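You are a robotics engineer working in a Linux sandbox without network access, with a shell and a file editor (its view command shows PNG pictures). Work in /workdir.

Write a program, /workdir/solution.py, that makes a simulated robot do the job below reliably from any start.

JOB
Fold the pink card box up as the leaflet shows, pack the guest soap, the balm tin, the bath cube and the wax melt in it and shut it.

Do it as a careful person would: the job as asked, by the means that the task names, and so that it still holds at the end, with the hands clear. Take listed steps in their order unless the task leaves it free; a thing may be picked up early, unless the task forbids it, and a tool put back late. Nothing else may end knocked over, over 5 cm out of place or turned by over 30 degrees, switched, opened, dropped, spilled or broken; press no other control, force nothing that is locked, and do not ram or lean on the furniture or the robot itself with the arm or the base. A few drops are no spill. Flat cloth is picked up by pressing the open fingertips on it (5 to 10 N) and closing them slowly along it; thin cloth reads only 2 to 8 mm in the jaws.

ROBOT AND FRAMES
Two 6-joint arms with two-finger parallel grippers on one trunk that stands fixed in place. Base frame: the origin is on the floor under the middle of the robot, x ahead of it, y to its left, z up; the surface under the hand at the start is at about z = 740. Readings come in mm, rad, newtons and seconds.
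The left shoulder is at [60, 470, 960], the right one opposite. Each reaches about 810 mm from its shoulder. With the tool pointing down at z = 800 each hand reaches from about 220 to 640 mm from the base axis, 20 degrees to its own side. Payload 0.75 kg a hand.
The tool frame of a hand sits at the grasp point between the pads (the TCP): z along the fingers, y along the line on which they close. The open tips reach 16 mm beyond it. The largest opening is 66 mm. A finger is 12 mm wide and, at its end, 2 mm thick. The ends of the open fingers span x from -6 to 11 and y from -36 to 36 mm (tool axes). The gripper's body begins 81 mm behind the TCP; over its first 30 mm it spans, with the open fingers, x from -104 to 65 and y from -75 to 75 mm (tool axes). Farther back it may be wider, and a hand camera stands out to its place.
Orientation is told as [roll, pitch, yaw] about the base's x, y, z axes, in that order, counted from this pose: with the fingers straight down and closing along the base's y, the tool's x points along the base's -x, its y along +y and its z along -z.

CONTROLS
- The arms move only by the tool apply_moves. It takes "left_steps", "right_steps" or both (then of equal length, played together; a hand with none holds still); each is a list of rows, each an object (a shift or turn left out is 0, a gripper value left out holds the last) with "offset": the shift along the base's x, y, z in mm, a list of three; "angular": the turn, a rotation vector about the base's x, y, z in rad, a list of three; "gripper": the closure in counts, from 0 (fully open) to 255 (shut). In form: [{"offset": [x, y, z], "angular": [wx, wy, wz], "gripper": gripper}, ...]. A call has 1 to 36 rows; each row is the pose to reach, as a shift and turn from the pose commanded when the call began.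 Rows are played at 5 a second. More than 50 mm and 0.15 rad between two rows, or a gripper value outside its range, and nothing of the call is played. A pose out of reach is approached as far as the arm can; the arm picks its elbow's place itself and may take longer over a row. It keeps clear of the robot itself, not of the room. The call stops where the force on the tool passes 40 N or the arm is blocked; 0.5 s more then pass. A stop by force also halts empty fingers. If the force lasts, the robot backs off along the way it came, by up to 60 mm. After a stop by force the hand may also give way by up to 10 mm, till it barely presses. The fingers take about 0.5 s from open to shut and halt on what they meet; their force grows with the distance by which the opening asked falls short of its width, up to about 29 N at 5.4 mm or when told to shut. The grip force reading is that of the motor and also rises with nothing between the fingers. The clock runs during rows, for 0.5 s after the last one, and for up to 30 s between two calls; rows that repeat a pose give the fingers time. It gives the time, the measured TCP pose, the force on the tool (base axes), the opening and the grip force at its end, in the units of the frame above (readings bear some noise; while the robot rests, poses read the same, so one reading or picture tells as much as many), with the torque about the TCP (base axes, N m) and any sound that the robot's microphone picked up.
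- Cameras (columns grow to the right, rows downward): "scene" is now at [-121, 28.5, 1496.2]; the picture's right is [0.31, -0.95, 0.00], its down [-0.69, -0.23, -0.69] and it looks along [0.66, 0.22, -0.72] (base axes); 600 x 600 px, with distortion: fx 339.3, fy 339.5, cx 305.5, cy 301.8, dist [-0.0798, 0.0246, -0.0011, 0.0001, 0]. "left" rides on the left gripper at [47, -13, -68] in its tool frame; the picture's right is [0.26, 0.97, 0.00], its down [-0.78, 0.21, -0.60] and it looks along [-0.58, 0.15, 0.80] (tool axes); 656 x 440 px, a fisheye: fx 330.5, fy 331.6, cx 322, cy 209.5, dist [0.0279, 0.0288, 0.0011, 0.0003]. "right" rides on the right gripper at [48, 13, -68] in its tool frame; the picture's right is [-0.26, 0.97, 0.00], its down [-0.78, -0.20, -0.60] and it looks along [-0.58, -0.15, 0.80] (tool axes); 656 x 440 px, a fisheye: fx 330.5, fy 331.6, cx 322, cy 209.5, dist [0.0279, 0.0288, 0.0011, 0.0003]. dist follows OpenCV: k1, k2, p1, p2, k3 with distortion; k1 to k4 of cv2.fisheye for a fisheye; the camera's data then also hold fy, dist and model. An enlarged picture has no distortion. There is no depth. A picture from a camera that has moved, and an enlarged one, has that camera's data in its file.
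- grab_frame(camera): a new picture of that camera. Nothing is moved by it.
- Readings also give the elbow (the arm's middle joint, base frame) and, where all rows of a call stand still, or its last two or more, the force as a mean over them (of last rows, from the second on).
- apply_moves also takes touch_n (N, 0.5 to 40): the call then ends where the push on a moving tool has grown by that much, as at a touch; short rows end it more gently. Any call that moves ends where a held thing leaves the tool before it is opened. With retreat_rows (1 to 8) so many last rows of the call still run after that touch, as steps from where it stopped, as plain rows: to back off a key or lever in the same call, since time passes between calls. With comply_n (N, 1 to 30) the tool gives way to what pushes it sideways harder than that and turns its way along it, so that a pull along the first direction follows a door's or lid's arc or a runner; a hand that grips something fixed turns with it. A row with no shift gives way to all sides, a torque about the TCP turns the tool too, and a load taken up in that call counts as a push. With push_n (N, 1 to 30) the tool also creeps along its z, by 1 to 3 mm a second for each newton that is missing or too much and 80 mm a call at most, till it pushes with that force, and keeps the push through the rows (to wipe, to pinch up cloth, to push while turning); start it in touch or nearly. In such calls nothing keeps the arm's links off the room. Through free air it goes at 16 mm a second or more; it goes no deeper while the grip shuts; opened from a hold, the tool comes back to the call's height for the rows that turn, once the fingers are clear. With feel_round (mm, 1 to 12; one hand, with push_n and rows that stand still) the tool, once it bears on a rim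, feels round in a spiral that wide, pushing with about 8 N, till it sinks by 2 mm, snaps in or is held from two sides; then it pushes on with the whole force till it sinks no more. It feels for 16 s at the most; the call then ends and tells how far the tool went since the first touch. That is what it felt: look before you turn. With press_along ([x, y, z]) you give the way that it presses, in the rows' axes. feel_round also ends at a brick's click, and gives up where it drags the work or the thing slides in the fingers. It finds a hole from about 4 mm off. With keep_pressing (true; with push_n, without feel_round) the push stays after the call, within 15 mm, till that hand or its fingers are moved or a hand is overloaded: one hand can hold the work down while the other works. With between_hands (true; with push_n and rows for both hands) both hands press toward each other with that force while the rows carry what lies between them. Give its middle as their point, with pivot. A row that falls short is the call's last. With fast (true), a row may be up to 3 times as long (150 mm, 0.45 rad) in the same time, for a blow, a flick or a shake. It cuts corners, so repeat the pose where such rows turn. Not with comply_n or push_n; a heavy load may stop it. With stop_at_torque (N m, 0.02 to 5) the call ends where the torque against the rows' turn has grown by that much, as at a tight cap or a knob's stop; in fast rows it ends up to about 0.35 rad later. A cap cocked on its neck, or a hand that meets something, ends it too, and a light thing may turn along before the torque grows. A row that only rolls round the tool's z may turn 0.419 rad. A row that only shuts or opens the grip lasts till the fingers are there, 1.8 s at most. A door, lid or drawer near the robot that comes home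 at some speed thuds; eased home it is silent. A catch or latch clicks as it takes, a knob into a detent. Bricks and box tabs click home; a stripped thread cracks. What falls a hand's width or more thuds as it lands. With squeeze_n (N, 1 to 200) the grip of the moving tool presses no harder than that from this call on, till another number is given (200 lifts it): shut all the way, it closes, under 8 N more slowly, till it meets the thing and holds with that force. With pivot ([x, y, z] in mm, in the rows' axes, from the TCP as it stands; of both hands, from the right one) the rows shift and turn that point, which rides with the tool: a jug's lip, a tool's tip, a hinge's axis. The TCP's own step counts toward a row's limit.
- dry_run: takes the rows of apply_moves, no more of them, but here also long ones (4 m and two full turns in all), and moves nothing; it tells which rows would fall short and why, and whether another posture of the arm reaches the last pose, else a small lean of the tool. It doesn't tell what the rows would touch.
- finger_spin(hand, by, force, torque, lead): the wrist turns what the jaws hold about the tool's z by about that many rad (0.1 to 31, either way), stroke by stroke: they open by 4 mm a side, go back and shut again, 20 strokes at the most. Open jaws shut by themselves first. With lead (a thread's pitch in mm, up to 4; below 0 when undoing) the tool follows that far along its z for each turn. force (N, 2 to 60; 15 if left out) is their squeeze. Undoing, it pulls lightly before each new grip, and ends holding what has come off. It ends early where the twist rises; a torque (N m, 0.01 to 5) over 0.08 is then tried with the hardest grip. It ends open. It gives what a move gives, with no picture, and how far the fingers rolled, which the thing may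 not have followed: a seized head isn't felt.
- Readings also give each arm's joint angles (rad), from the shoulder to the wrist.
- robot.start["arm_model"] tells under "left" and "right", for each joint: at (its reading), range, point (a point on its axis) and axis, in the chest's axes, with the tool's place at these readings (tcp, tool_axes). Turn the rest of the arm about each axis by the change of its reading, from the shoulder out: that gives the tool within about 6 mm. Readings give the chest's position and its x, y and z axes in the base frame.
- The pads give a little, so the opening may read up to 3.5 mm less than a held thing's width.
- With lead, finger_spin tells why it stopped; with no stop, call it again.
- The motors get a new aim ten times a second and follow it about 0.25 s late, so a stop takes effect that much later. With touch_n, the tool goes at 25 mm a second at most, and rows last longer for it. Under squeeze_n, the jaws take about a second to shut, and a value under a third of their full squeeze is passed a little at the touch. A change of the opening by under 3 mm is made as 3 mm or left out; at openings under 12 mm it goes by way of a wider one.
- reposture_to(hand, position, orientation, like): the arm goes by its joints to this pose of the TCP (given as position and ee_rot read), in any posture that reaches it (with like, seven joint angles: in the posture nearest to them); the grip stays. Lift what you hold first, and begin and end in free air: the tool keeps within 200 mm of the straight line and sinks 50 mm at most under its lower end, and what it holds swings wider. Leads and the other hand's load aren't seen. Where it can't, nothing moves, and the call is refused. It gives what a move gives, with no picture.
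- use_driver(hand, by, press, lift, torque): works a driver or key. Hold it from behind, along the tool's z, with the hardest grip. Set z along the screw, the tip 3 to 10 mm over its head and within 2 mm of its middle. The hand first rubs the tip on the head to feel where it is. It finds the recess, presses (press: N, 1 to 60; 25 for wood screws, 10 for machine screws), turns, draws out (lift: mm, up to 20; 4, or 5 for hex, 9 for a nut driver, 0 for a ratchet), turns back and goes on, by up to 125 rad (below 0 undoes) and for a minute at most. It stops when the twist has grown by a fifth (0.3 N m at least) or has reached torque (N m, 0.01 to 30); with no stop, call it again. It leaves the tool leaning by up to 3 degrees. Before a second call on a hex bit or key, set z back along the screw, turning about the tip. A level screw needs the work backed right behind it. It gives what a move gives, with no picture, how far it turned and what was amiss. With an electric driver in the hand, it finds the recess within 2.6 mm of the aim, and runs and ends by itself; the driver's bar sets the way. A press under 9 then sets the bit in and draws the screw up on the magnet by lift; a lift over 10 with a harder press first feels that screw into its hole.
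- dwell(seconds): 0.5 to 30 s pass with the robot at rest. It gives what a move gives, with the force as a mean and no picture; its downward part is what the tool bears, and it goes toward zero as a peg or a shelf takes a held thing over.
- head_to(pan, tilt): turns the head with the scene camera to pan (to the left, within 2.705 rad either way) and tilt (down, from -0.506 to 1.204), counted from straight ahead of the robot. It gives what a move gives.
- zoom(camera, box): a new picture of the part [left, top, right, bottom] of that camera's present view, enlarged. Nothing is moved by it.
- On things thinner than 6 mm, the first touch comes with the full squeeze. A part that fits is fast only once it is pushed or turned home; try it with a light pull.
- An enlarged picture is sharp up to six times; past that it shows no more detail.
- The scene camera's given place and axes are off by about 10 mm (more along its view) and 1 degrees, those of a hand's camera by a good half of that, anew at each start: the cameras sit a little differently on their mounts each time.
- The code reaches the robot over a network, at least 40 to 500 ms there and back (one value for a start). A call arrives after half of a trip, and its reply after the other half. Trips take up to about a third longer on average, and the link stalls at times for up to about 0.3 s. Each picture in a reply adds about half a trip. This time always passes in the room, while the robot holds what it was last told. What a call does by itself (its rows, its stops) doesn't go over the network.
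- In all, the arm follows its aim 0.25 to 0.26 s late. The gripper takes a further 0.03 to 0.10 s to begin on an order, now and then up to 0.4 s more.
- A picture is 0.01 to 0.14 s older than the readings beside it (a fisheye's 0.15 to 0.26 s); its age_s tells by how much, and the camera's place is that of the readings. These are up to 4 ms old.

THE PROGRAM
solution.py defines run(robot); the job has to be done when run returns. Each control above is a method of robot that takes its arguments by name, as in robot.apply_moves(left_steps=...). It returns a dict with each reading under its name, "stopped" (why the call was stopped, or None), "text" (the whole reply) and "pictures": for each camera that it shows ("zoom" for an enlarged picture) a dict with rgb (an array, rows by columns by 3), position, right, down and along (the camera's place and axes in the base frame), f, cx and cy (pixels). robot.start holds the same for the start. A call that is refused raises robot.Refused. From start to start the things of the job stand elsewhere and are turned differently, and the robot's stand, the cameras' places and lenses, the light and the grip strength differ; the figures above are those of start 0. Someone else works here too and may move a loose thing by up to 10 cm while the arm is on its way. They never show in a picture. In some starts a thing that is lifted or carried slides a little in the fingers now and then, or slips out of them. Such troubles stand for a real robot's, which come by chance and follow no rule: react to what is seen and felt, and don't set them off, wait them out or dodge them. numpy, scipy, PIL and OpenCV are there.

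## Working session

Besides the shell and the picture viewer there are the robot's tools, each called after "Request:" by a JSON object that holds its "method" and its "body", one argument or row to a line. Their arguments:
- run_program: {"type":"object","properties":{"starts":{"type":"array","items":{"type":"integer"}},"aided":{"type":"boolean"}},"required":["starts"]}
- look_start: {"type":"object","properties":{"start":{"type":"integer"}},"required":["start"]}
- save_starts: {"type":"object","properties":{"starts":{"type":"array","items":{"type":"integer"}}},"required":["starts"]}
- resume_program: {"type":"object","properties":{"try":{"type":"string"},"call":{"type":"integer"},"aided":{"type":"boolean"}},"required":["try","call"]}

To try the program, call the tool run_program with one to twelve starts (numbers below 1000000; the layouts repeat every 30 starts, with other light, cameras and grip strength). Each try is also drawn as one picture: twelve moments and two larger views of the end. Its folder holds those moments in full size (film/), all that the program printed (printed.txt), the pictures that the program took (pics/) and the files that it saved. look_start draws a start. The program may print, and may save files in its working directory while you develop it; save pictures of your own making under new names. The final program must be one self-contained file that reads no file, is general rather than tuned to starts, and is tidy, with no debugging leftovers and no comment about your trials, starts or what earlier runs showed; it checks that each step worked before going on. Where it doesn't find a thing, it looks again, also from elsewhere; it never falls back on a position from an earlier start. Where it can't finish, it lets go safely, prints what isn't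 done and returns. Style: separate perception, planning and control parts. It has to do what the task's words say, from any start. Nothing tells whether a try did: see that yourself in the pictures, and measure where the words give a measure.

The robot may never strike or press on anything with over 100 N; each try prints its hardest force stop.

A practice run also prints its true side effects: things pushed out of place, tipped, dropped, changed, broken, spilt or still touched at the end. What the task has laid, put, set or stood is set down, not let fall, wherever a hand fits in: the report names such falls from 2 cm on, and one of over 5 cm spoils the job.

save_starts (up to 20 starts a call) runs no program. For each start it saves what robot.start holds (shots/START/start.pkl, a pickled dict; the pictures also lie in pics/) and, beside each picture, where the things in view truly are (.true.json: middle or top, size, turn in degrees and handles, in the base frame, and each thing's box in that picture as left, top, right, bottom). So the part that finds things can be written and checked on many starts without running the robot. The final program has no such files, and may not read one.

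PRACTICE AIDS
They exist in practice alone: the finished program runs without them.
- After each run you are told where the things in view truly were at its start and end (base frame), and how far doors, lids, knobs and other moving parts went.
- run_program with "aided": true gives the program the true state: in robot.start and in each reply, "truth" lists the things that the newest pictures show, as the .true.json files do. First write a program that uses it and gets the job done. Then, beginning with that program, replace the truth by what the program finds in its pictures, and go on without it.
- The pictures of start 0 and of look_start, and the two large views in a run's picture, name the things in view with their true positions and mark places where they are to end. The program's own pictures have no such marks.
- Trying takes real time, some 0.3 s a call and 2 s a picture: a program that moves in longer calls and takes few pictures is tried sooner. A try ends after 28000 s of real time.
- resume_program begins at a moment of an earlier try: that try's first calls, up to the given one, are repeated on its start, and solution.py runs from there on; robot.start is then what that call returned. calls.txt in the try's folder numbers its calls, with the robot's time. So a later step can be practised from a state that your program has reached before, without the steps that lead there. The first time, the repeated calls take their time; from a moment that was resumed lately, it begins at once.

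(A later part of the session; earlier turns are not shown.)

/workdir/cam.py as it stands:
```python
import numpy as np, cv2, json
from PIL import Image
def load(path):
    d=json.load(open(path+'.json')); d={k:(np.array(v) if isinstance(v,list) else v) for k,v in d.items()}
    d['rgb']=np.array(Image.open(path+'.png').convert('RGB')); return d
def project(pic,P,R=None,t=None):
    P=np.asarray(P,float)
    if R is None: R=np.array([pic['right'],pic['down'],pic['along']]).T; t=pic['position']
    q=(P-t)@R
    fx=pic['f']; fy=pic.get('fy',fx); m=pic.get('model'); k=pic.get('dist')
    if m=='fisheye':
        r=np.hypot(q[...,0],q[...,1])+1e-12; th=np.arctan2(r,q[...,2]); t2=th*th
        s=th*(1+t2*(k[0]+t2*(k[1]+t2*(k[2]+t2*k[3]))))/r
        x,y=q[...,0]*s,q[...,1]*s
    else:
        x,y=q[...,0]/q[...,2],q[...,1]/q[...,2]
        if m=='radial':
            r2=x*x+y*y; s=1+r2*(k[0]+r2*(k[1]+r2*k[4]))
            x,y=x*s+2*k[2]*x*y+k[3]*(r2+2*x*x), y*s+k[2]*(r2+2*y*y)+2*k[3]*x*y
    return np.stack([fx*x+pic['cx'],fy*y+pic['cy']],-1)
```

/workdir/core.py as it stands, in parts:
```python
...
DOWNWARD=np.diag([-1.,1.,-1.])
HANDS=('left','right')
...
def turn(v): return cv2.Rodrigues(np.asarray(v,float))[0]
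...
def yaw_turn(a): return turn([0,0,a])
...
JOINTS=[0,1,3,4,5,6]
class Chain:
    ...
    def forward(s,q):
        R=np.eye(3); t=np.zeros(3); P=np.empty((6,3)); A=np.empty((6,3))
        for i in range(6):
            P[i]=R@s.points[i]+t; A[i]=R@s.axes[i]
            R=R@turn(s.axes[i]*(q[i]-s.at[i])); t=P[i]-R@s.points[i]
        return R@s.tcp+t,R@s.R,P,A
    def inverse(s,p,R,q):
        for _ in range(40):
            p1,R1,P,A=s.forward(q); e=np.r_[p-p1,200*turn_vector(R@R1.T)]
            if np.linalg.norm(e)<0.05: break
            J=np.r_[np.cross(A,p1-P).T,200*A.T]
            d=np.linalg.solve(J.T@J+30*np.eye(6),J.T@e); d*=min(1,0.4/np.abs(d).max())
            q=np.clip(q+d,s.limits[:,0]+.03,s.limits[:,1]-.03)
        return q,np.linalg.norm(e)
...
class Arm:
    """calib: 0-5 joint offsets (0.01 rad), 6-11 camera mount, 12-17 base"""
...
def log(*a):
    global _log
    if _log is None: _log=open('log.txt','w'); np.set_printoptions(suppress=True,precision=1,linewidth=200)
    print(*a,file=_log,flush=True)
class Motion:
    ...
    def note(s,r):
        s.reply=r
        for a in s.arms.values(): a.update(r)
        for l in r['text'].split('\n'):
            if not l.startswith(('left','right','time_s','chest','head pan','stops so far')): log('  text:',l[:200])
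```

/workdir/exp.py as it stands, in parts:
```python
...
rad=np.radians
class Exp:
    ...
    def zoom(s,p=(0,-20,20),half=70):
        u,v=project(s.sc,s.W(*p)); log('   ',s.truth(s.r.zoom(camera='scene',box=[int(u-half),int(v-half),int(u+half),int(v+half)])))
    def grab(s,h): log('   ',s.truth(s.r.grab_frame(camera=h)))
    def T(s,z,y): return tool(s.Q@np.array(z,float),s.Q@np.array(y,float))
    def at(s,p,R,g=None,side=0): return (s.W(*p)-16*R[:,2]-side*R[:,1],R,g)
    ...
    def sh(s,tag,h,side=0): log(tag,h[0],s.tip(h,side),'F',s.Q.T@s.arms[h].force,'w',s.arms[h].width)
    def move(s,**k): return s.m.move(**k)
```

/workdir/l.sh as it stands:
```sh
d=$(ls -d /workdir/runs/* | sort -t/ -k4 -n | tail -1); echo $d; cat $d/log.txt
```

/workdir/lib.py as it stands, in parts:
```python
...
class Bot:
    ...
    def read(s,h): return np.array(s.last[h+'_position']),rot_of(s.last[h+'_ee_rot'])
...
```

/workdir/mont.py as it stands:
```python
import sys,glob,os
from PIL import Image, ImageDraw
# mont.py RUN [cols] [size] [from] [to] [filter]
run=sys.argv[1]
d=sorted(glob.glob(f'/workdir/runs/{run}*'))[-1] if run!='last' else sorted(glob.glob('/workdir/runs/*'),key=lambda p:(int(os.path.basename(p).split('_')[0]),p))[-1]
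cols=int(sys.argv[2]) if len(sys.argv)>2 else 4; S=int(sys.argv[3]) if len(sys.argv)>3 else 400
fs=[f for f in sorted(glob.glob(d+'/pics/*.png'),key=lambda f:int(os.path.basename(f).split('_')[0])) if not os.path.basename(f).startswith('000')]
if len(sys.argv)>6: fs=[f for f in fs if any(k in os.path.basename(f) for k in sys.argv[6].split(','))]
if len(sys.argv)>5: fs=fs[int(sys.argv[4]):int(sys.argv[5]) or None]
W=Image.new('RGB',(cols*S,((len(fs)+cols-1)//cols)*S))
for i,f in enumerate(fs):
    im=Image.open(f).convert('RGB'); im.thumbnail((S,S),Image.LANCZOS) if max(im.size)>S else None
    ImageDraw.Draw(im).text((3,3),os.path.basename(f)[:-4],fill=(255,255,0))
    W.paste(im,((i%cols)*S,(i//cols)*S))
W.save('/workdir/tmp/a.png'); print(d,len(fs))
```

View /workdir/tmp/a.png

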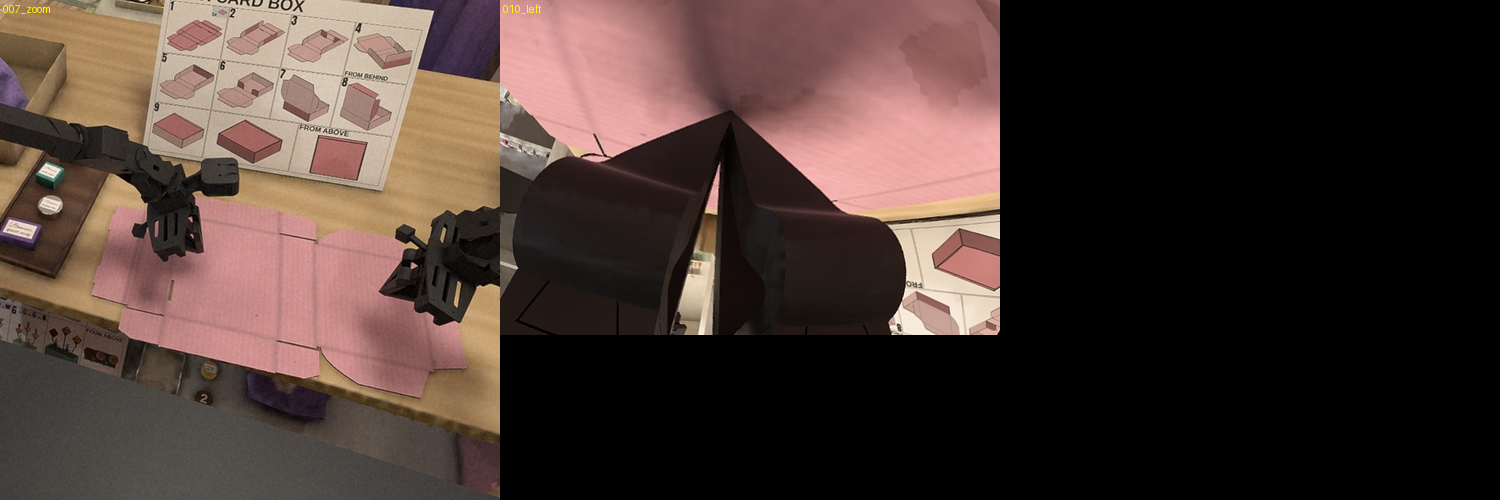

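```bash
cd /workdir && cat > solution.py <<'E'
import sys; sys.path.insert(0,'/workdir')
from exp import *
def run(robot):
    e=Exp(robot); at=e.at
    RL=e.T([0.1,-0.55,-0.8],[1,0.2,0]); RR=e.T([0.1,0.3,-0.9],[-1,0.2,0])
    F={'left':np.array([-3,0,-9]),'right':np.array([-3,0,-9])}
    e.move(left=[at((20,40,80),RL,255),at((20,40,8),RL)],right=[at((0,-200,80),RR,255),at((0,-200,5),RR)],hold=1)
    e.move(left=[at((20,40,8),RL)],right=[at((0,-200,5),RR)],force=F,hold=1)
    D=np.array([-92,0,0.]); Rz=yaw_turn(rad(-9)); 
    def dr(p,R):
        w=at(p,R); return (e.C+D+Rz@(w[0]-e.C),Rz@R)
    e.move(left=[dr((20,40,8),RL)],right=[dr((0,-200,5),RR)],force=F,step=8,hold=1); e.sh('l','left'); e.sh('r','right')
    l,r=dr((20,40,50),RL),dr((0,-200,80),RR)
    e.move(left=[l],right=[r]); e.zoom(half=140)
    RL=e.T([0.1,-0.55,-0.8],[1,0.2,0])
    e.move(left=[at((30,20,30),RL),at((30,20,8),RL)],hold=1)
    e.move(left=[at((30,20,8),RL)],force={'left':np.array([0,0,-15])},hold=1); e.grab('left')
    a=rad(25); RR=e.T([np.sin(a),0,-np.cos(a)],[-1,0,0])
    A=lambda x,z,g=0,y=-20: at((x,y,z),RR,g,33)
    e.move(right=[A(-165,80),A(-165,-14),A(-146,-14)],hold=1); e.sh('under','right',33); e.grab('right')
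    for z in (-8,-2,4,10,16):
        e.move(right=[A(-145+max(z,0)*.5,z)],step=2,hold=1); e.sh(z,'right',33); e.grab('right')
    e.zoom(half=100)
E
```

```text
(no output)
```

Request:
{"method": "run_program", "body": {
  "starts": [0],
  "aided": true
}}

```text
start 0: the program ran to its end; ended at 29 s after 21 calls; force stops 0; side effects: treat box is still touched; picture: runs/017_start0/film.png
truly, at the start (base frame, mm): pink card box middle [493.0, -20.0, 741.0], turned -171.0 degrees; guest soap middle [393.0, 302.0, 757.0], turned -89.0 degrees; pink card box inside top [493.0, -22.0, 743.0], turned -171.0 degrees; balm tin middle [460.0, 276.0, 755.0], turned -93.0 degrees; bath cube middle [528.0, 303.0, 758.0], turned -100.0 degrees; wax melt middle [594.0, 279.0, 755.0], turned -87.0 degrees; pink card box right side middle [372.0, -40.0, 741.0], turned to 0.0 degrees (shut 90.0, open 0.0); pink card box right front ear middle [355.0, 67.0, 741.0], turned to -0.0 degrees (shut 90.0, open 0.0); pink card box right back ear middle [390.0, -145.0, 741.0], turned to 0.0 degrees (shut 90.0, open 0.0); pink card box front wall middle [476.0, 86.0, 741.0], turned to -0.0 degrees (shut 90.0, open 0.0); pink card box back wall middle [510.0, -126.0, 741.0], turned to -0.0 degrees (shut 90.0, open 0.0); pink card box wall top middle [471.0, 114.0, 741.0], turned to -0.0 degrees (shut 90.0, open 0.0); treat tray middle [492.0, 281.0, 745.0], turned -93.0 degrees; pink card box inner wall middle [467.0, 142.0, 741.0], turned to -0.0 degrees (shut 90.0, open 0.0); pink card box right lid wing middle [417.0, -248.0, 741.0], turned to 0.0 degrees (shut 90.0, open 0.0); pink card box lid middle [527.0, -227.0, 741.0], turned to 0.0 degrees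 (shut 90.0, open 0.0)
truly, at the end (base frame, mm): pink card box middle [422.0, -20.0, 741.0], turned -177.0 degrees; guest soap middle [393.0, 302.0, 757.0], turned -89.0 degrees; pink card box inside top [422.0, -21.0, 743.0], turned -177.0 degrees; balm tin middle [460.0, 276.0, 755.0], turned -93.0 degrees; bath cube middle [528.0, 303.0, 758.0], turned -100.0 degrees; pink card box right side middle [300.0, -26.0, 742.0], turned to 0.1 degrees (shut 90.0, open 0.0); pink card box front wall middle [416.0, 88.0, 742.0], turned to 0.0 degrees (shut 90.0, open 0.0); pink card box left side middle [544.0, -14.0, 742.0], turned to 0.2 degrees (shut 90.0, open 0.0); pink card box wall top middle [415.0, 116.0, 742.0], turned to 0.0 degrees (shut 90.0, open 0.0); pink card box right back ear middle [305.0, -132.0, 742.0], turned to 0.2 degrees (shut 90.0, open 0.0); pink card box left front ear middle [538.0, 94.0, 742.0], turned to 0.0 degrees (shut 90.0, open 0.0); pink card box back wall middle [427.0, -127.0, 741.0], turned to 0.0 degrees (shut 90.0, open 0.0); pink card box inner wall middle [413.0, 145.0, 742.0], turned to 0.0 degrees (shut 90.0, open 0.0); pink card box right front ear middle [294.0, 82.0, 742.0], turned to 0.0 degrees (shut 90.0, open 0.0); pink card box left back ear middle [549.0, -120.0, 742.0], turned to 0.0 degrees (shut 90.0, open 0.0); pink card box right lid wing middle [321.0, -237.0, 742.0], turned to 0.2 degrees (shut 90.0, open 0.0)
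truly, parts that move: pink card box right side turns from 90 (shut) to 0 (open) degrees: 0 at the start, 0 to 0.1 on the way, 0.1 at the end; pink card box right front ear turns from 90 (shut) to 0 (open) degrees: -0 at the start, -0 to -0 on the way, 0 at the end; pink card box right back ear turns from 90 (shut) to 0 (open) degrees: 0 at the start, 0 to 0.2 on the way, 0.2 at the end; pink card box front wall turns from 90 (shut) to 0 (open) degrees: -0 at the start, -0 to -0 on the way, 0 at the end; pink card box back wall turns from 90 (shut) to 0 (open) degrees: -0 at the start, -0 to -0 on the way, 0 at the end; pink card box wall top turns from 90 (shut) to 0 (open) degrees: -0 at the start, -0 to -0 on the way, 0 at the end; pink card box inner wall turns from 90 (shut) to 0 (open) degrees: -0 at the start, -0 to -0 on the way, 0 at the end; pink card box right lid wing turns from 90 (shut) to 0 (open) degrees: 0 at the start, 0 to 0.2 on the way, 0.2 at the end
```

```bash
cd /workdir && sh l.sh && python3 mont.py last 3 500
```

```text
/workdir/runs/017_start0
l l [-53.1  58.8   8.3] F [ 8.1 -5.4  4.5] w 0.0
r r [-118.8 -188.8    5.1] F [10.   0.1  5.8] w 0.0
    BOX[421.0, -19.0, 741.0],3.0,t0
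    BOX[422.0, -20.0, 741.0],3.0,t0
under r [-167.   -18.2   23.8] F [1.4 2.1 3.9] w 66.0
    BOX[422.0, -20.0, 741.0],3.0,t0
-8 r [-166.9  -20.5   27.7] F [ 1.5  4.4 -4.6] w 66.0
    BOX[422.0, -20.0, 741.0],3.0,t0
-2 r [-167.   -20.1   33. ] F [ 1.7  5.3 -4.3] w 66.0
    BOX[422.0, -20.0, 741.0],3.0,t0
4 r [-166.2  -22.8   38.6] F [-0.8  0.7 -5.4] w 66.0
    BOX[422.0, -20.0, 741.0],3.0,t0
10 r [-162.5  -23.2   44. ] F [-0.9  0.1 -5.5] w 66.0
    BOX[422.0, -20.0, 741.0],3.0,t0
16 r [-160.5  -23.5   49.8] F [-1.6 -0.  -5.2] w 66.0
    BOX[422.0, -20.0, 741.0],3.0,t0
    BOX[422.0, -20.0, 741.0],3.0,t0
/workdir/runs/017_start0 9
```

View /workdir/tmp/a.png

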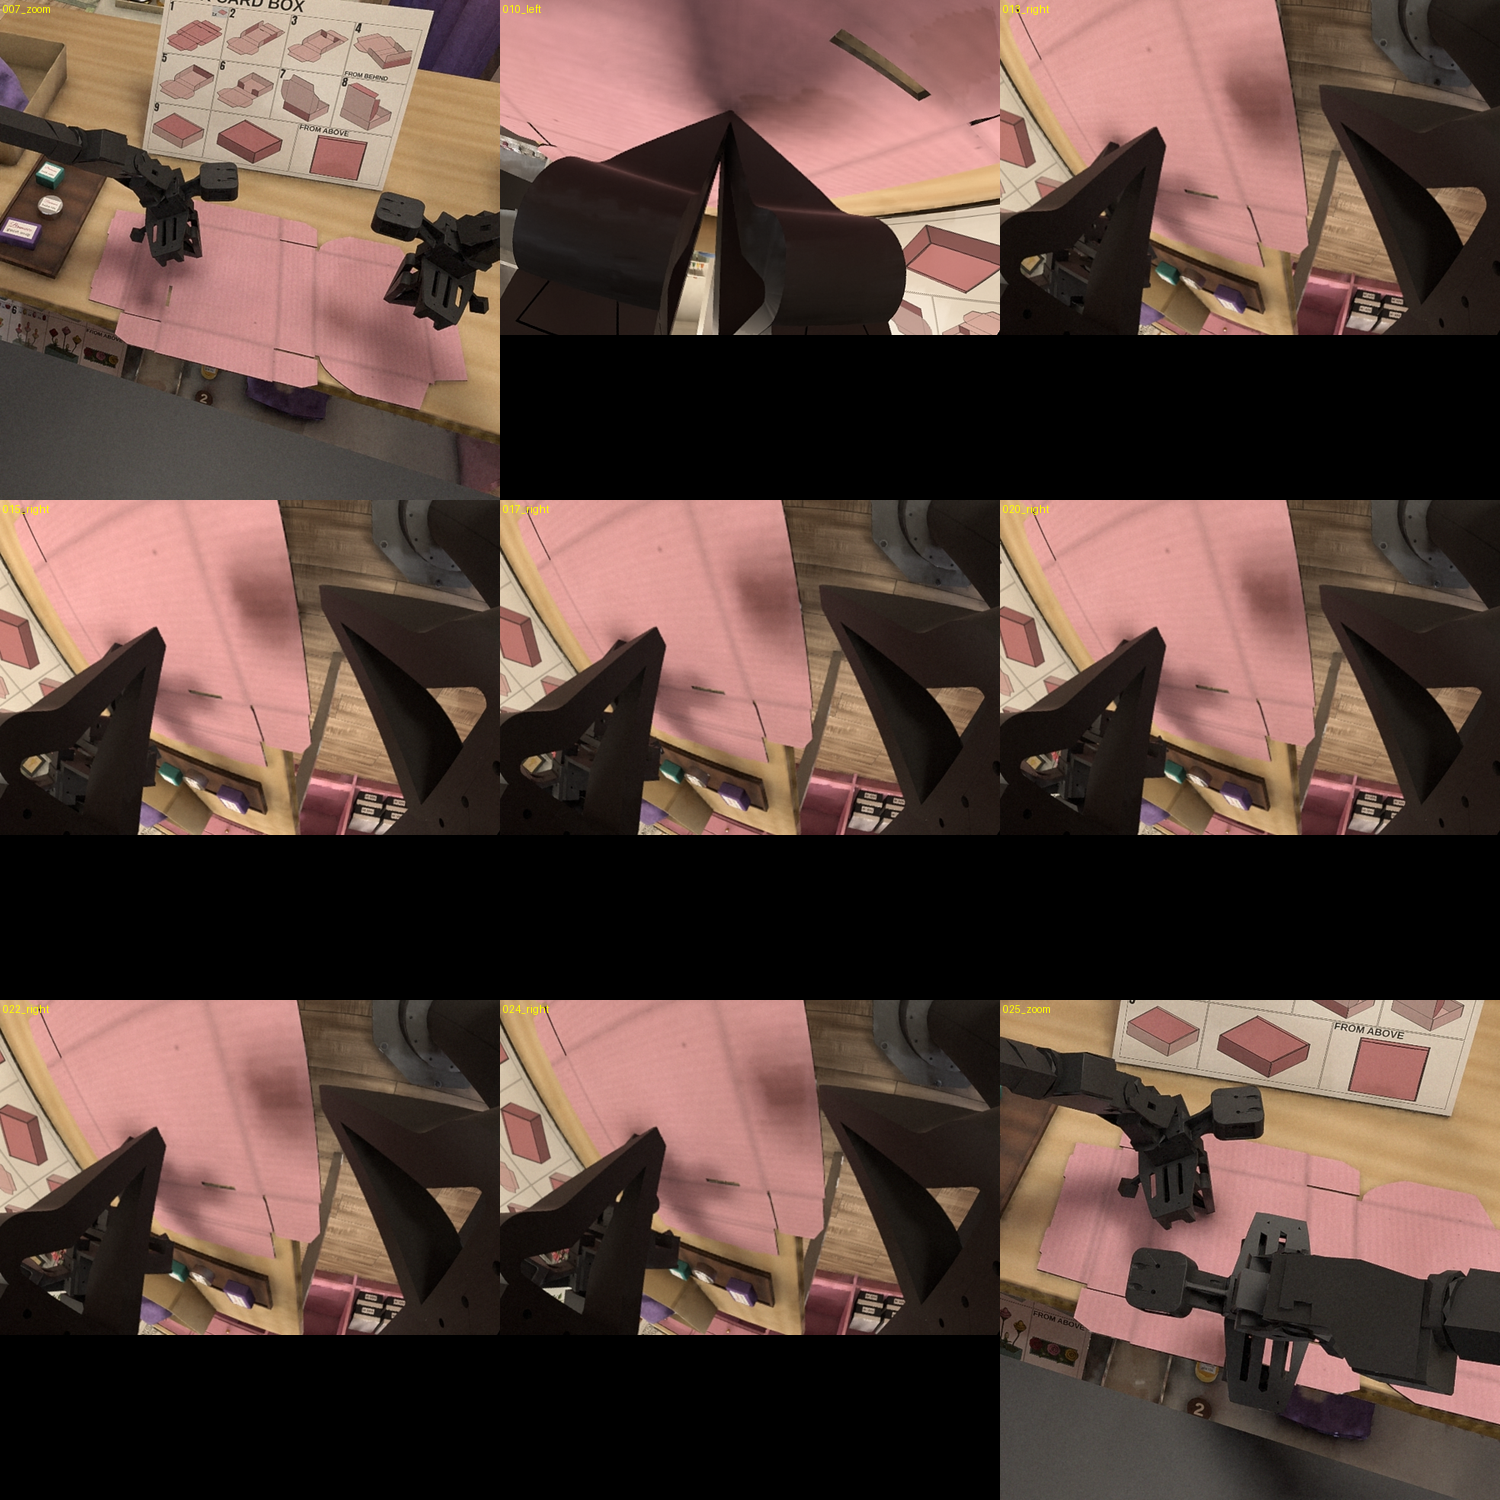

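```bash
cd /workdir && python3 - <<'E'
s=open('core.py').read()
s=s.replace("""            if not l.startswith(('left','right','time_s','chest','head pan','stops so far')): log('  text:',l[:200])""",
"""            if l.split(':')[0] not in r and not l.startswith('stops so far'): log('  text:',l[:300])""")
open('core.py','w').write(s)
E
sed -i 's/    for z in (-8,-2,4,10,16):/    log(e.m.reply["text"],list(e.m.reply))\n    for z in ():/' solution.py
```

```text
(no output)
```

Request:
{"method": "run_program", "body": {
  "starts": [0],
  "aided": true
}}

```text
start 0: the program ran to its end; ended at 18 s after 11 calls; force stops 0; side effects: treat box is still touched; picture: runs/018_start0/film.png
truly, at the start (base frame, mm): pink card box middle [493.0, -20.0, 741.0], turned -171.0 degrees; guest soap middle [393.0, 302.0, 757.0], turned -89.0 degrees; pink card box inside top [493.0, -22.0, 743.0], turned -171.0 degrees; balm tin middle [460.0, 276.0, 755.0], turned -93.0 degrees; bath cube middle [528.0, 303.0, 758.0], turned -100.0 degrees; wax melt middle [594.0, 279.0, 755.0], turned -87.0 degrees; pink card box right side middle [372.0, -40.0, 741.0], turned to 0.0 degrees (shut 90.0, open 0.0); pink card box right front ear middle [355.0, 67.0, 741.0], turned to -0.0 degrees (shut 90.0, open 0.0); pink card box right back ear middle [390.0, -145.0, 741.0], turned to 0.0 degrees (shut 90.0, open 0.0); pink card box front wall middle [476.0, 86.0, 741.0], turned to -0.0 degrees (shut 90.0, open 0.0); pink card box back wall middle [510.0, -126.0, 741.0], turned to -0.0 degrees (shut 90.0, open 0.0); pink card box wall top middle [471.0, 114.0, 741.0], turned to -0.0 degrees (shut 90.0, open 0.0); treat tray middle [492.0, 281.0, 745.0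], turned -93.0 degrees; pink card box inner wall middle [467.0, 142.0, 741.0], turned to -0.0 degrees (shut 90.0, open 0.0); pink card box right lid wing middle [417.0, -248.0, 741.0], turned to 0.0 degrees (shut 90.0, open 0.0); pink card box lid middle [527.0, -227.0, 741.0], turned to 0.0 degrees (shut 90.0, open 0.0)
truly, at the end (base frame, mm): pink card box middle [423.0, -20.0, 741.0], turned -177.0 degrees; guest soap middle [393.0, 302.0, 757.0], turned -89.0 degrees; pink card box inside top [423.0, -22.0, 743.0], turned -177.0 degrees; balm tin middle [460.0, 276.0, 755.0], turned -93.0 degrees; bath cube middle [528.0, 303.0, 758.0], turned -100.0 degrees; pink card box right side middle [301.0, -27.0, 742.0], turned to 0.2 degrees (shut 90.0, open 0.0); pink card box front wall middle [417.0, 87.0, 741.0], turned to 0.0 degrees (shut 90.0, open 0.0); pink card box left side middle [545.0, -13.0, 742.0], turned to 0.2 degrees (shut 90.0, open 0.0); pink card box right back ear middle [307.0, -133.0, 742.0], turned to 0.2 degrees (shut 90.0, open 0.0); pink card box wall top middle [415.0, 116.0, 742.0], turned to 0.0 degrees (shut 90.0, open 0.0); pink card box left front ear middle [539.0, 94.0, 742.0], turned to 0.1 degrees (shut 90.0, open 0.0); pink card box right front ear middle [295.0, 80.0, 742.0], turned to 0.0 degrees (shut 90.0, open 0.0); pink card box back wall middle [429.0, -127.0, 741.0], turned to 0.0 degrees (shut 90.0, open 0.0); pink card box inner wall middle [414.0, 144.0, 742.0], turned to 0.0 degrees (shut 90.0, open 0.0); pink card box left back ear middle [551.0, -120.0, 742.0], turned to 0.2 degrees (shut 90.0, open 0.0); pink card box right lid wing middle [323.0, -239.0, 742.0], turned to 0.2 degrees (shut 90.0, open 0.0)
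truly, parts that move: pink card box right side turns from 90 (shut) to 0 (open) degrees: 0 at the start, 0 to 0.2 on the way, 0.2 at the end; pink card box right front ear turns from 90 (shut) to 0 (open) degrees: -0 at the start, -0 to -0 on the way, 0 at the end; pink card box right back ear turns from 90 (shut) to 0 (open) degrees: 0 at the start, 0 to 0.2 on the way, 0.2 at the end; pink card box front wall turns from 90 (shut) to 0 (open) degrees: -0 at the start, -0 to -0 on the way, 0 at the end; pink card box back wall turns from 90 (shut) to 0 (open) degrees: -0 at the start, -0 to -0 on the way, 0 at the end; pink card box wall top turns from 90 (shut) to 0 (open) degrees: -0 at the start, -0 to -0 on the way, 0 at the end; pink card box inner wall turns from 90 (shut) to 0 (open) degrees: -0 at the start, -0 to -0 on the way, 0 at the end; pink card box right lid wing turns from 90 (shut) to 0 (open) degrees: 0 at the start, 0 to 0.2 on the way, 0.2 at the end
```

```bash
cd /workdir && sh l.sh
```

```text
/workdir/runs/018_start0
l l [-53.2  58.8   8.3] F [ 8.2 -5.6  4.5] w 0.0
r r [-119.1 -188.9    5.1] F [ 9.9 -0.3  5.4] w 0.0
    BOX[423.0, -20.0, 742.0],3.0,t0
    BOX[423.0, -20.0, 741.0],3.0,t0
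under r [-166.2  -18.7   21. ] F [1.4 1.4 2.9] w 66.0
    BOX[423.0, -20.0, 741.0],3.0,t0
time_s: 17.5
left_position: [452.2, 11.7, 761.7]
left_ee_rot: [0.023, -0.616, -1.393]
left_contact_force: [-0.6, 0.6, 17.5]
left_moment: [0.08, 0.04, -0.01]
left_width: 0.0
left_finger_force: 22.9
left_joint angles: [0.756, 0.867, 0.0, 1.365, 0.747, 0.499, -1.222]
left_elbow: [255.1, 287.3, 1108.9]
right_position: [279.1, -48.5, 788.2]
right_ee_rot: [-0.415, -0.018, 1.611]
right_contact_force: [1.3, 1.5, 2.9]
right_moment: [-0.11, 0.05, -0.05]
right_width: 66.0
right_finger_force: 0.2
right_joint angles: [1.248, 0.595, 0.0, 1.723, -0.583, 0.742, 0.061]
right_elbow: [129.0, -264.0, 1175.1]
right hand out of reach, approached as far as the arm can: row 11 (row 11: the arm would meet the robot's body; short by 13.0 mm and 0.0 rad)
right joints allow a turn about the tool's z of: [0.0, 0.0]
chest position: [-0.2, -0.0, 959.9]
chest axes: [[1.0, 0.0, 0.0003], [0.0, 1.0, 0.0], [-0.0003, 0.0, 1.0]]
head pan, tilt: [0.321, 0.81] ['stopped', 'text', 'time_s', 'left_position', 'left_ee_rot', 'left_contact_force', 'left_moment', 'left_width', 'left_finger_force', 'left_joint angles', 'left_elbow', 'right_position', 'right_ee_rot', 'right_contact_force', 'right_moment', 'right_width', 'right_finger_force', 'right_joint angles', 'right_elbow', 'right hand out of reach, approached as far as the arm can', "right joints allow a turn about the tool's z of", 'chest position', 'chest axes', 'head pan, tilt', 'truth', 'pictures']
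    BOX[423.0, -20.0, 741.0],3.0,t0
```

```bash
cd /workdir && python3 - <<'E'
s=open('core.py').read()
s=s.replace("""            if l.split(':')[0] not in r and not l.startswith('stops so far'): log('  text:',l[:300])""",
"""            if not l.startswith(('left_','right_','time_s','chest','head pan','stops so far')) and 'joints allow' not in l: log('  text:',l[:300])""")
open('core.py','w').write(s)
E
cat > solution.py <<'E'
import sys; sys.path.insert(0,'/workdir')
from exp import *
def run(robot):
    e=Exp(robot); at=e.at
    RL=e.T([0.1,-0.55,-0.8],[1,0.2,0]); RR=e.T([0.1,0.3,-0.9],[1,-0.2,0])
    F={'left':np.array([-3,0,-9]),'right':np.array([-3,0,-9])}
    e.move(left=[at((20,40,80),RL,255),at((20,40,8),RL)],right=[at((0,-200,80),RR,255),at((0,-200,5),RR)],hold=1)
    e.move(left=[at((20,40,8),RL)],right=[at((0,-200,5),RR)],force=F,hold=1)
    D=np.array([-84,0,0.]); Rz=yaw_turn(rad(-12)); 
    def dr(p,R):
        w=at(p,R); return (e.C+D+Rz@(w[0]-e.C),Rz@R)
    e.move(left=[dr((20,40,8),RL)],right=[dr((0,-200,5),RR)],force=F,step=8,hold=1)
    l,r=dr((20,40,50),RL),dr((0,-200,80),RR)
    e.move(left=[l],right=[r]); e.zoom(half=140)
    RL=e.T([0.1,-0.55,-0.8],[1,0.2,0])
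    e.move(left=[at((45,20,30),RL),at((45,20,8),RL)],hold=1)
    e.move(left=[at((45,20,8),RL)],force={'left':np.array([0,0,-18])},hold=1); e.grab('left')
    def A(x,z,a,g=0,y=-30): return at((x,y,z),e.T([np.sin(rad(a)),0.1,-np.cos(rad(a))],[1,0,0]),g,-33)
    e.move(right=[A(-155,80,20),A(-155,-9,20),A(-148,-9,20)],hold=1); e.sh('under','right',-33); e.grab('right')
    for x,z in ((-146,-5),(-144,0),(-141,4),(-137,7),(-132,10),(-125,13),(-118,15),(-110,17)):
        e.move(right=[A(x,z,20)],step=2,hold=1); e.sh(z,'right',-33); e.grab('right')
    e.zoom(half=100)
    for x,z in ((-120,17),(-130,17),(-140,17),(-155,17)):
        e.move(right=[A(x,z,20)],step=4,hold=1); e.sh(z,'right',-33); e.grab('right')
E
```

```text
(no output)
```

Request:
{"method": "run_program", "body": {
  "starts": [0],
  "aided": true
}}

```text
start 0: the program crashed; ended at 15 s after 8 calls; force stops 0; side effects: treat box is still touched; picture: runs/019_start0/film.png
truly, at the start (base frame, mm): pink card box middle [493.0, -20.0, 741.0], turned -171.0 degrees; guest soap middle [393.0, 302.0, 757.0], turned -89.0 degrees; pink card box inside top [493.0, -22.0, 743.0], turned -171.0 degrees; balm tin middle [460.0, 276.0, 755.0], turned -93.0 degrees; bath cube middle [528.0, 303.0, 758.0], turned -100.0 degrees; wax melt middle [594.0, 279.0, 755.0], turned -87.0 degrees; pink card box right side middle [372.0, -40.0, 741.0], turned to 0.0 degrees (shut 90.0, open 0.0); pink card box right front ear middle [355.0, 67.0, 741.0], turned to -0.0 degrees (shut 90.0, open 0.0); pink card box right back ear middle [390.0, -145.0, 741.0], turned to 0.0 degrees (shut 90.0, open 0.0); pink card box front wall middle [476.0, 86.0, 741.0], turned to -0.0 degrees (shut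 90.0, open 0.0); pink card box back wall middle [510.0, -126.0, 741.0], turned to -0.0 degrees (shut 90.0, open 0.0); pink card box wall top middle [471.0, 114.0, 741.0], turned to -0.0 degrees (shut 90.0, open 0.0); treat tray middle [492.0, 281.0, 745.0], turned -93.0 degrees; pink card box inner wall middle [467.0, 142.0, 741.0], turned to -0.0 degrees (shut 90.0, open 0.0); pink card box right lid wing middle [417.0, -248.0, 741.0], turned to 0.0 degrees (shut 90.0, open 0.0); pink card box lid middle [527.0, -227.0, 741.0], turned to 0.0 degrees (shut 90.0, open 0.0)
truly, at the end (base frame, mm): pink card box middle [429.0, -19.0, 741.0], turned -178.0 degrees; guest soap middle [393.0, 302.0, 757.0], turned -89.0 degrees; pink card box inside top [429.0, -20.0, 743.0], turned -178.0 degrees; balm tin middle [460.0, 276.0, 755.0], turned -93.0 degrees; bath cube middle [528.0, 303.0, 758.0], turned -100.0 degrees; wax melt middle [594.0, 279.0, 755.0], turned -87.0 degrees; pink card box left side middle [551.0, -14.0, 742.0], turned to 0.1 degrees (shut 90.0, open 0.0); pink card box front wall middle [424.0, 89.0, 742.0], turned to 0.0 degrees (shut 90.0, open 0.0); pink card box lid middle [437.0, -228.0, 742.0], turned to -0.0 degrees (shut 90.0, open 0.0); pink card box left front ear middle [546.0, 93.0, 742.0], turned to 0.0 degrees (shut 90.0, open 0.0); pink card box right lid wing middle [325.0, -235.0, 742.0], turned to 0.3 degrees (shut 90.0, open 0.0); pink card box wall top middle [423.0, 117.0, 742.0], turned to 0.0 degrees (shut 90.0, open 0.0); pink card box back wall middle [433.0, -126.0, 741.0], turned to 0.0 degrees (shut 90.0, open 0.0); pink card box lid flap middle [440.0, -325.0, 742.0], turned to 0.3 degrees (shut 90.0, open 0.0); pink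 card box inner wall middle [422.0, 146.0, 742.0], turned to 0.0 degrees (shut 90.0, open 0.0); pink card box left back ear middle [555.0, -121.0, 742.0], turned to 0.2 degrees (shut 90.0, open 0.0)
truly, parts that move: pink card box right side turns from 90 (shut) to 0 (open) degrees: 0 at the start, 0 to 0.2 on the way, 0.2 at the end; pink card box right front ear turns from 90 (shut) to 0 (open) degrees: -0 at the start, -0 to -0 on the way, -0 at the end; pink card box right back ear turns from 90 (shut) to 0 (open) degrees: 0 at the start, 0 to 0.2 on the way, 0.2 at the end; pink card box front wall turns from 90 (shut) to 0 (open) degrees: -0 at the start, -0 to -0 on the way, 0 at the end; pink card box back wall turns from 90 (shut) to 0 (open) degrees: -0 at the start, -0 to -0 on the way, 0 at the end; pink card box wall top turns from 90 (shut) to 0 (open) degrees: -0 at the start, -0 to -0 on the way, 0 at the end; pink card box inner wall turns from 90 (shut) to 0 (open) degrees: -0 at the start, -0 to -0 on the way, 0 at the end; pink card box right lid wing turns from 90 (shut) to 0 (open) degrees: 0 at the start, 0 to 0.3 on the way, 0.3 at the end
Traceback (most recent call last):
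  File "solution.py", line 19, in run
    e.move(right=[A(-155,80,20),A(-155,-9,20),A(-148,-9,20)],hold=1); e.sh('under','right',-33); e.grab('right')
    ~~~~~~^^^^^^^^^^^^^^^^^^^^^^^^^^^^^^^^^^^^^^^^^^^^^^^^^^^^^^^^^^
  File "/workdir/exp.py", line 29, in move
    def move(s,**k): return s.m.move(**k)
                            ~~~~~~~~^^^^^
  File "/workdir/core.py", line 103, in move
    if worst>15: raise RuntimeError('reach')
                 ^^^^^^^^^^^^^^^^^^^^^^^^^^^
RuntimeError: reach
```

```bash
cd /workdir && sh l.sh && python3 mont.py last 4 380 2 14
```

```text
/workdir/runs/019_start0
    BOX[428.0, -19.0, 741.0],2.0,t0
    BOX[429.0, -19.0, 741.0],2.0,t0
  !! reach right 23.2 [ 64.9  36.4 101.4 -28.6  30.5 173.6]Traceback (most recent call last):
    fh = fp.fileno()
         ^^^^^^^^^
AttributeError: '_idat' object has no attribute 'fileno'

During handling of the above exception, another exception occurred:

Traceback (most recent call last):
  File "/workdir/mont.py", line 15, in <module>
    W.save('/workdir/tmp/a.png'); print(d,len(fs))
    ~~~~~~^^^^^^^^^^^^^^^^^^^^^^
ValueError: cannot write empty image
```

View /workdir/tmp/a.png

```bash
cd /workdir && cat > fake.py <<'E'
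# offline dry run of solution.py with a perfectly tracking arm (checks reach and typos)
import sys,pickle,os,runpy,copy; sys.path.insert(0,'/workdir')
from core import *
from scipy.spatial.transform import Rotation as Rot
class Fake:
    class Refused(Exception): pass
    def __init__(s,n,box=None):
        s.start=pickle.load(open(f'/workdir/shots/{n}/start.pkl','rb')); s.r=dict(s.start); s.r['text']=''; s.r['stopped']=None
        s.a={h:Arm(h,s.start) for h in HANDS}; s.cmd={h:s.a[h].sent for h in HANDS}; s.box=box
    def apply_moves(s,**k):
        for h in HANDS:
            if h+'_steps' not in k: continue
            p0,R0=s.cmd[h]; a=s.a[h]
            for row in k[h+'_steps']:
                p,R=p0+row['offset'],turn(row['angular'])@R0; a.q=a.chain.inverse(p,R,a.q)[0]
            s.cmd[h]=(p,R); q=np.zeros(7); q[JOINTS]=a.q; p,R=a.chain.forward(a.q)[:2]
            s.r[h+'_joint angles']=q; s.r[h+'_position']=p; s.r[h+'_ee_rot']=Rot.from_matrix(R@DOWNWARD.T).as_euler('xyz')
        return dict(s.r)
    def zoom(s,**k):
        r=dict(s.r)
        if s.box: r['truth']=[{'name':'pink card box','centre':[s.box[0],s.box[1],741],'yaw':s.box[2]-180,'tilt':0}]
        return r
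    grab_frame=zoom
    def dwell(s,**k): return dict(s.r)
if __name__=='__main__':
    os.chdir('/workdir/tmp'); import exp, collections
    box=[float(x) for x in sys.argv[2:5]] or None
    o=exp.Exp.__init__
    def init(s,*a,**k): o(s,*a,**k); s.ang=collections.defaultdict(float)
    exp.Exp.__init__=init
    try: runpy.run_path('/workdir/solution.py')['run'](Fake(int(sys.argv[1]),box))
    finally: os.system("grep '!!' log.txt; echo fake done")
E
sed -i 's/-np.cos(rad(a))\],\[1,0,0\]),g,-33)/-np.cos(rad(a))],[-1,0,0]),g,33)/; s/,-33)/,33)/g; s/RR=e.T(\[0.1,0.3,-0.9\],\[1,-0.2,0\])/RR=e.T([0.1,0.3,-0.9],[-1,0.2,0])/' solution.py && python3 fake.py 0 429 -19 2
```

```text
fake done
```

Request:
{"method": "run_program", "body": {
  "starts": [0],
  "aided": true
}}

```text
start 0: the program ran to its end; ended at 42 s after 35 calls; force stops 0; side effects: treat box is still touched; picture: runs/020_start0/film.png
truly, at the start (base frame, mm): pink card box middle [493.0, -20.0, 741.0], turned -171.0 degrees; guest soap middle [393.0, 302.0, 757.0], turned -89.0 degrees; pink card box inside top [493.0, -22.0, 743.0], turned -171.0 degrees; balm tin middle [460.0, 276.0, 755.0], turned -93.0 degrees; bath cube middle [528.0, 303.0, 758.0], turned -100.0 degrees; wax melt middle [594.0, 279.0, 755.0], turned -87.0 degrees; pink card box right side middle [372.0, -40.0, 741.0], turned to 0.0 degrees (shut 90.0, open 0.0); pink card box right front ear middle [355.0, 67.0, 741.0], turned to -0.0 degrees (shut 90.0, open 0.0); pink card box right back ear middle [390.0, -145.0, 741.0], turned to 0.0 degrees (shut 90.0, open 0.0); pink card box front wall middle [476.0, 86.0, 741.0], turned to -0.0 degrees (shut 90.0, open 0.0); pink card box back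 wall middle [510.0, -126.0, 741.0], turned to -0.0 degrees (shut 90.0, open 0.0); pink card box wall top middle [471.0, 114.0, 741.0], turned to -0.0 degrees (shut 90.0, open 0.0); treat tray middle [492.0, 281.0, 745.0], turned -93.0 degrees; pink card box inner wall middle [467.0, 142.0, 741.0], turned to -0.0 degrees (shut 90.0, open 0.0); pink card box right lid wing middle [417.0, -248.0, 741.0], turned to 0.0 degrees (shut 90.0, open 0.0); pink card box lid middle [527.0, -227.0, 741.0], turned to 0.0 degrees (shut 90.0, open 0.0)
truly, at the end (base frame, mm): pink card box middle [441.0, -9.0, 741.0], turned -180.0 degrees; guest soap middle [393.0, 302.0, 757.0], turned -89.0 degrees; pink card box inside top [441.0, -11.0, 743.0], turned -180.0 degrees; balm tin middle [460.0, 276.0, 755.0], turned -93.0 degrees; bath cube middle [528.0, 303.0, 758.0], turned -100.0 degrees; wax melt middle [594.0, 279.0, 755.0], turned -87.0 degrees; pink card box right side middle [319.0, -10.0, 741.0], turned to -0.0 degrees (shut 90.0, open 0.0); pink card box right back ear middle [319.0, -117.0, 742.0], turned to 0.2 degrees (shut 90.0, open 0.0); pink card box left side middle [563.0, -9.0, 742.0], turned to 0.3 degrees (shut 90.0, open 0.0); pink card box front wall middle [440.0, 98.0, 741.0], turned to 0.0 degrees (shut 90.0, open 0.0); pink card box left front ear middle [562.0, 99.0, 742.0], turned to 0.1 degrees (shut 90.0, open 0.0); pink card box wall top middle [440.0, 127.0, 742.0], turned to 0.0 degrees (shut 90.0, open 0.0); pink card box inner wall middle [440.0, 155.0, 742.0], turned to 0.0 degrees (shut 90.0, open 0.0); pink card box back wall middle [441.0, -117.0, 741.0], turned to 0.0 degrees (shut 90.0, open 0.0); pink card box right front ear middle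 [318.0, 97.0, 742.0], turned to 0.0 degrees (shut 90.0, open 0.0); pink card box left back ear middle [563.0, -115.0, 742.0], turned to 0.0 degrees (shut 90.0, open 0.0)
truly, parts that move: pink card box right side turns from 90 (shut) to 0 (open) degrees: 0 at the start, 0 to 12.6 on the way, -0 at the end; pink card box right front ear turns from 90 (shut) to 0 (open) degrees: -0 at the start, -0 to -0 on the way, 0 at the end; pink card box right back ear turns from 90 (shut) to 0 (open) degrees: 0 at the start, 0 to 0.2 on the way, 0.2 at the end; pink card box front wall turns from 90 (shut) to 0 (open) degrees: -0 at the start, -0 to -0 on the way, 0 at the end; pink card box back wall turns from 90 (shut) to 0 (open) degrees: -0 at the start, -0 to -0 on the way, 0 at the end; pink card box wall top turns from 90 (shut) to 0 (open) degrees: -0 at the start, -0 to -0 on the way, 0 at the end; pink card box inner wall turns from 90 (shut) to 0 (open) degrees: -0 at the start, -0 to -0 on the way, 0 at the end; pink card box right lid wing turns from 90 (shut) to 0 (open) degrees: 0 at the start, 0 to 0.4 on the way, 0.4 at the end
```

```bash
cd /workdir && sh l.sh && python3 mont.py last 4 380 2 14
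```

```text
/workdir/runs/020_start0
    BOX[427.0, -19.0, 741.0],1.0,t0 right lid wing=0
    BOX[428.0, -19.0, 741.0],1.0,t0 right lid wing=0
under r [-150.   -29.9  -11.9] F [-5.  -6.8  3.2] w 66.0
    BOX[428.0, -19.0, 741.0],1.0,t0
-5 r [-148.1  -31.5   -9. ] F [-0.4  0.2 -5.7] w 66.0
    BOX[428.0, -19.0, 741.0],1.0,t0
0 r [-146.3  -31.4   -4.9] F [-1.8 -0.7 -5.9] w 66.0
    BOX[428.0, -19.0, 741.0],1.0,t0 right side=0
4 r [-146.7  -31.7   -2.1] F [-2.4 -0.4 -6.1] w 66.0
    BOX[428.0, -19.0, 741.0],1.0,t0 right side=3
7 r [-146.4  -31.7   -0.4] F [-4.4 -3.4 -6.7] w 66.0
    BOX[428.0, -19.0, 741.0],1.0,t0 right side=5
10 r [-146.2  -31.8    0.7] F [-6.5 -3.7 -7.1] w 66.0
    BOX[428.0, -19.0, 741.0],1.0,t0 right side=6
13 r [-144.6  -29.9    3.7] F [-11.1  -7.7  -3.9] w 66.0
    BOX[429.0, -18.0, 741.0],1.0,t0 right side=9
15 r [-141.8  -27.9    5.4] F [-13.7 -11.2   1. ] w 66.0
    BOX[433.0, -16.0, 741.0],0.0,t0 right side=11
17 r [-138.3  -27.4    6.1] F [-17.4 -12.9   1.2] w 66.0
    BOX[439.0, -11.0, 741.0],0.0,t0 right side=12
    BOX[439.0, -11.0, 741.0],0.0,t0 right side=12
17 r [-143.   -31.     6.3] F [-12.4 -10.7   1.1] w 66.0
    BOX[441.0, -10.0, 741.0],0.0,t0 right side=13
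17 r [-145.1  -31.7    6.1] F [-0.1  8.3 -8.2] w 66.0
    BOX[441.0, -9.0, 741.0],0.0,t0 right side=12
17 r [-146.5  -32.     8.7] F [ 3.8 10.1 -7.8] w 66.0
    BOX[441.0, -9.0, 741.0],0.0,t0 right side=12
17 r [-154.4  -30.6   14.2] F [ 5.2 10.1 -4. ] w 66.0
    BOX[441.0, -9.0, 741.0],0.0,t0
/workdir/runs/020_start0 12
```

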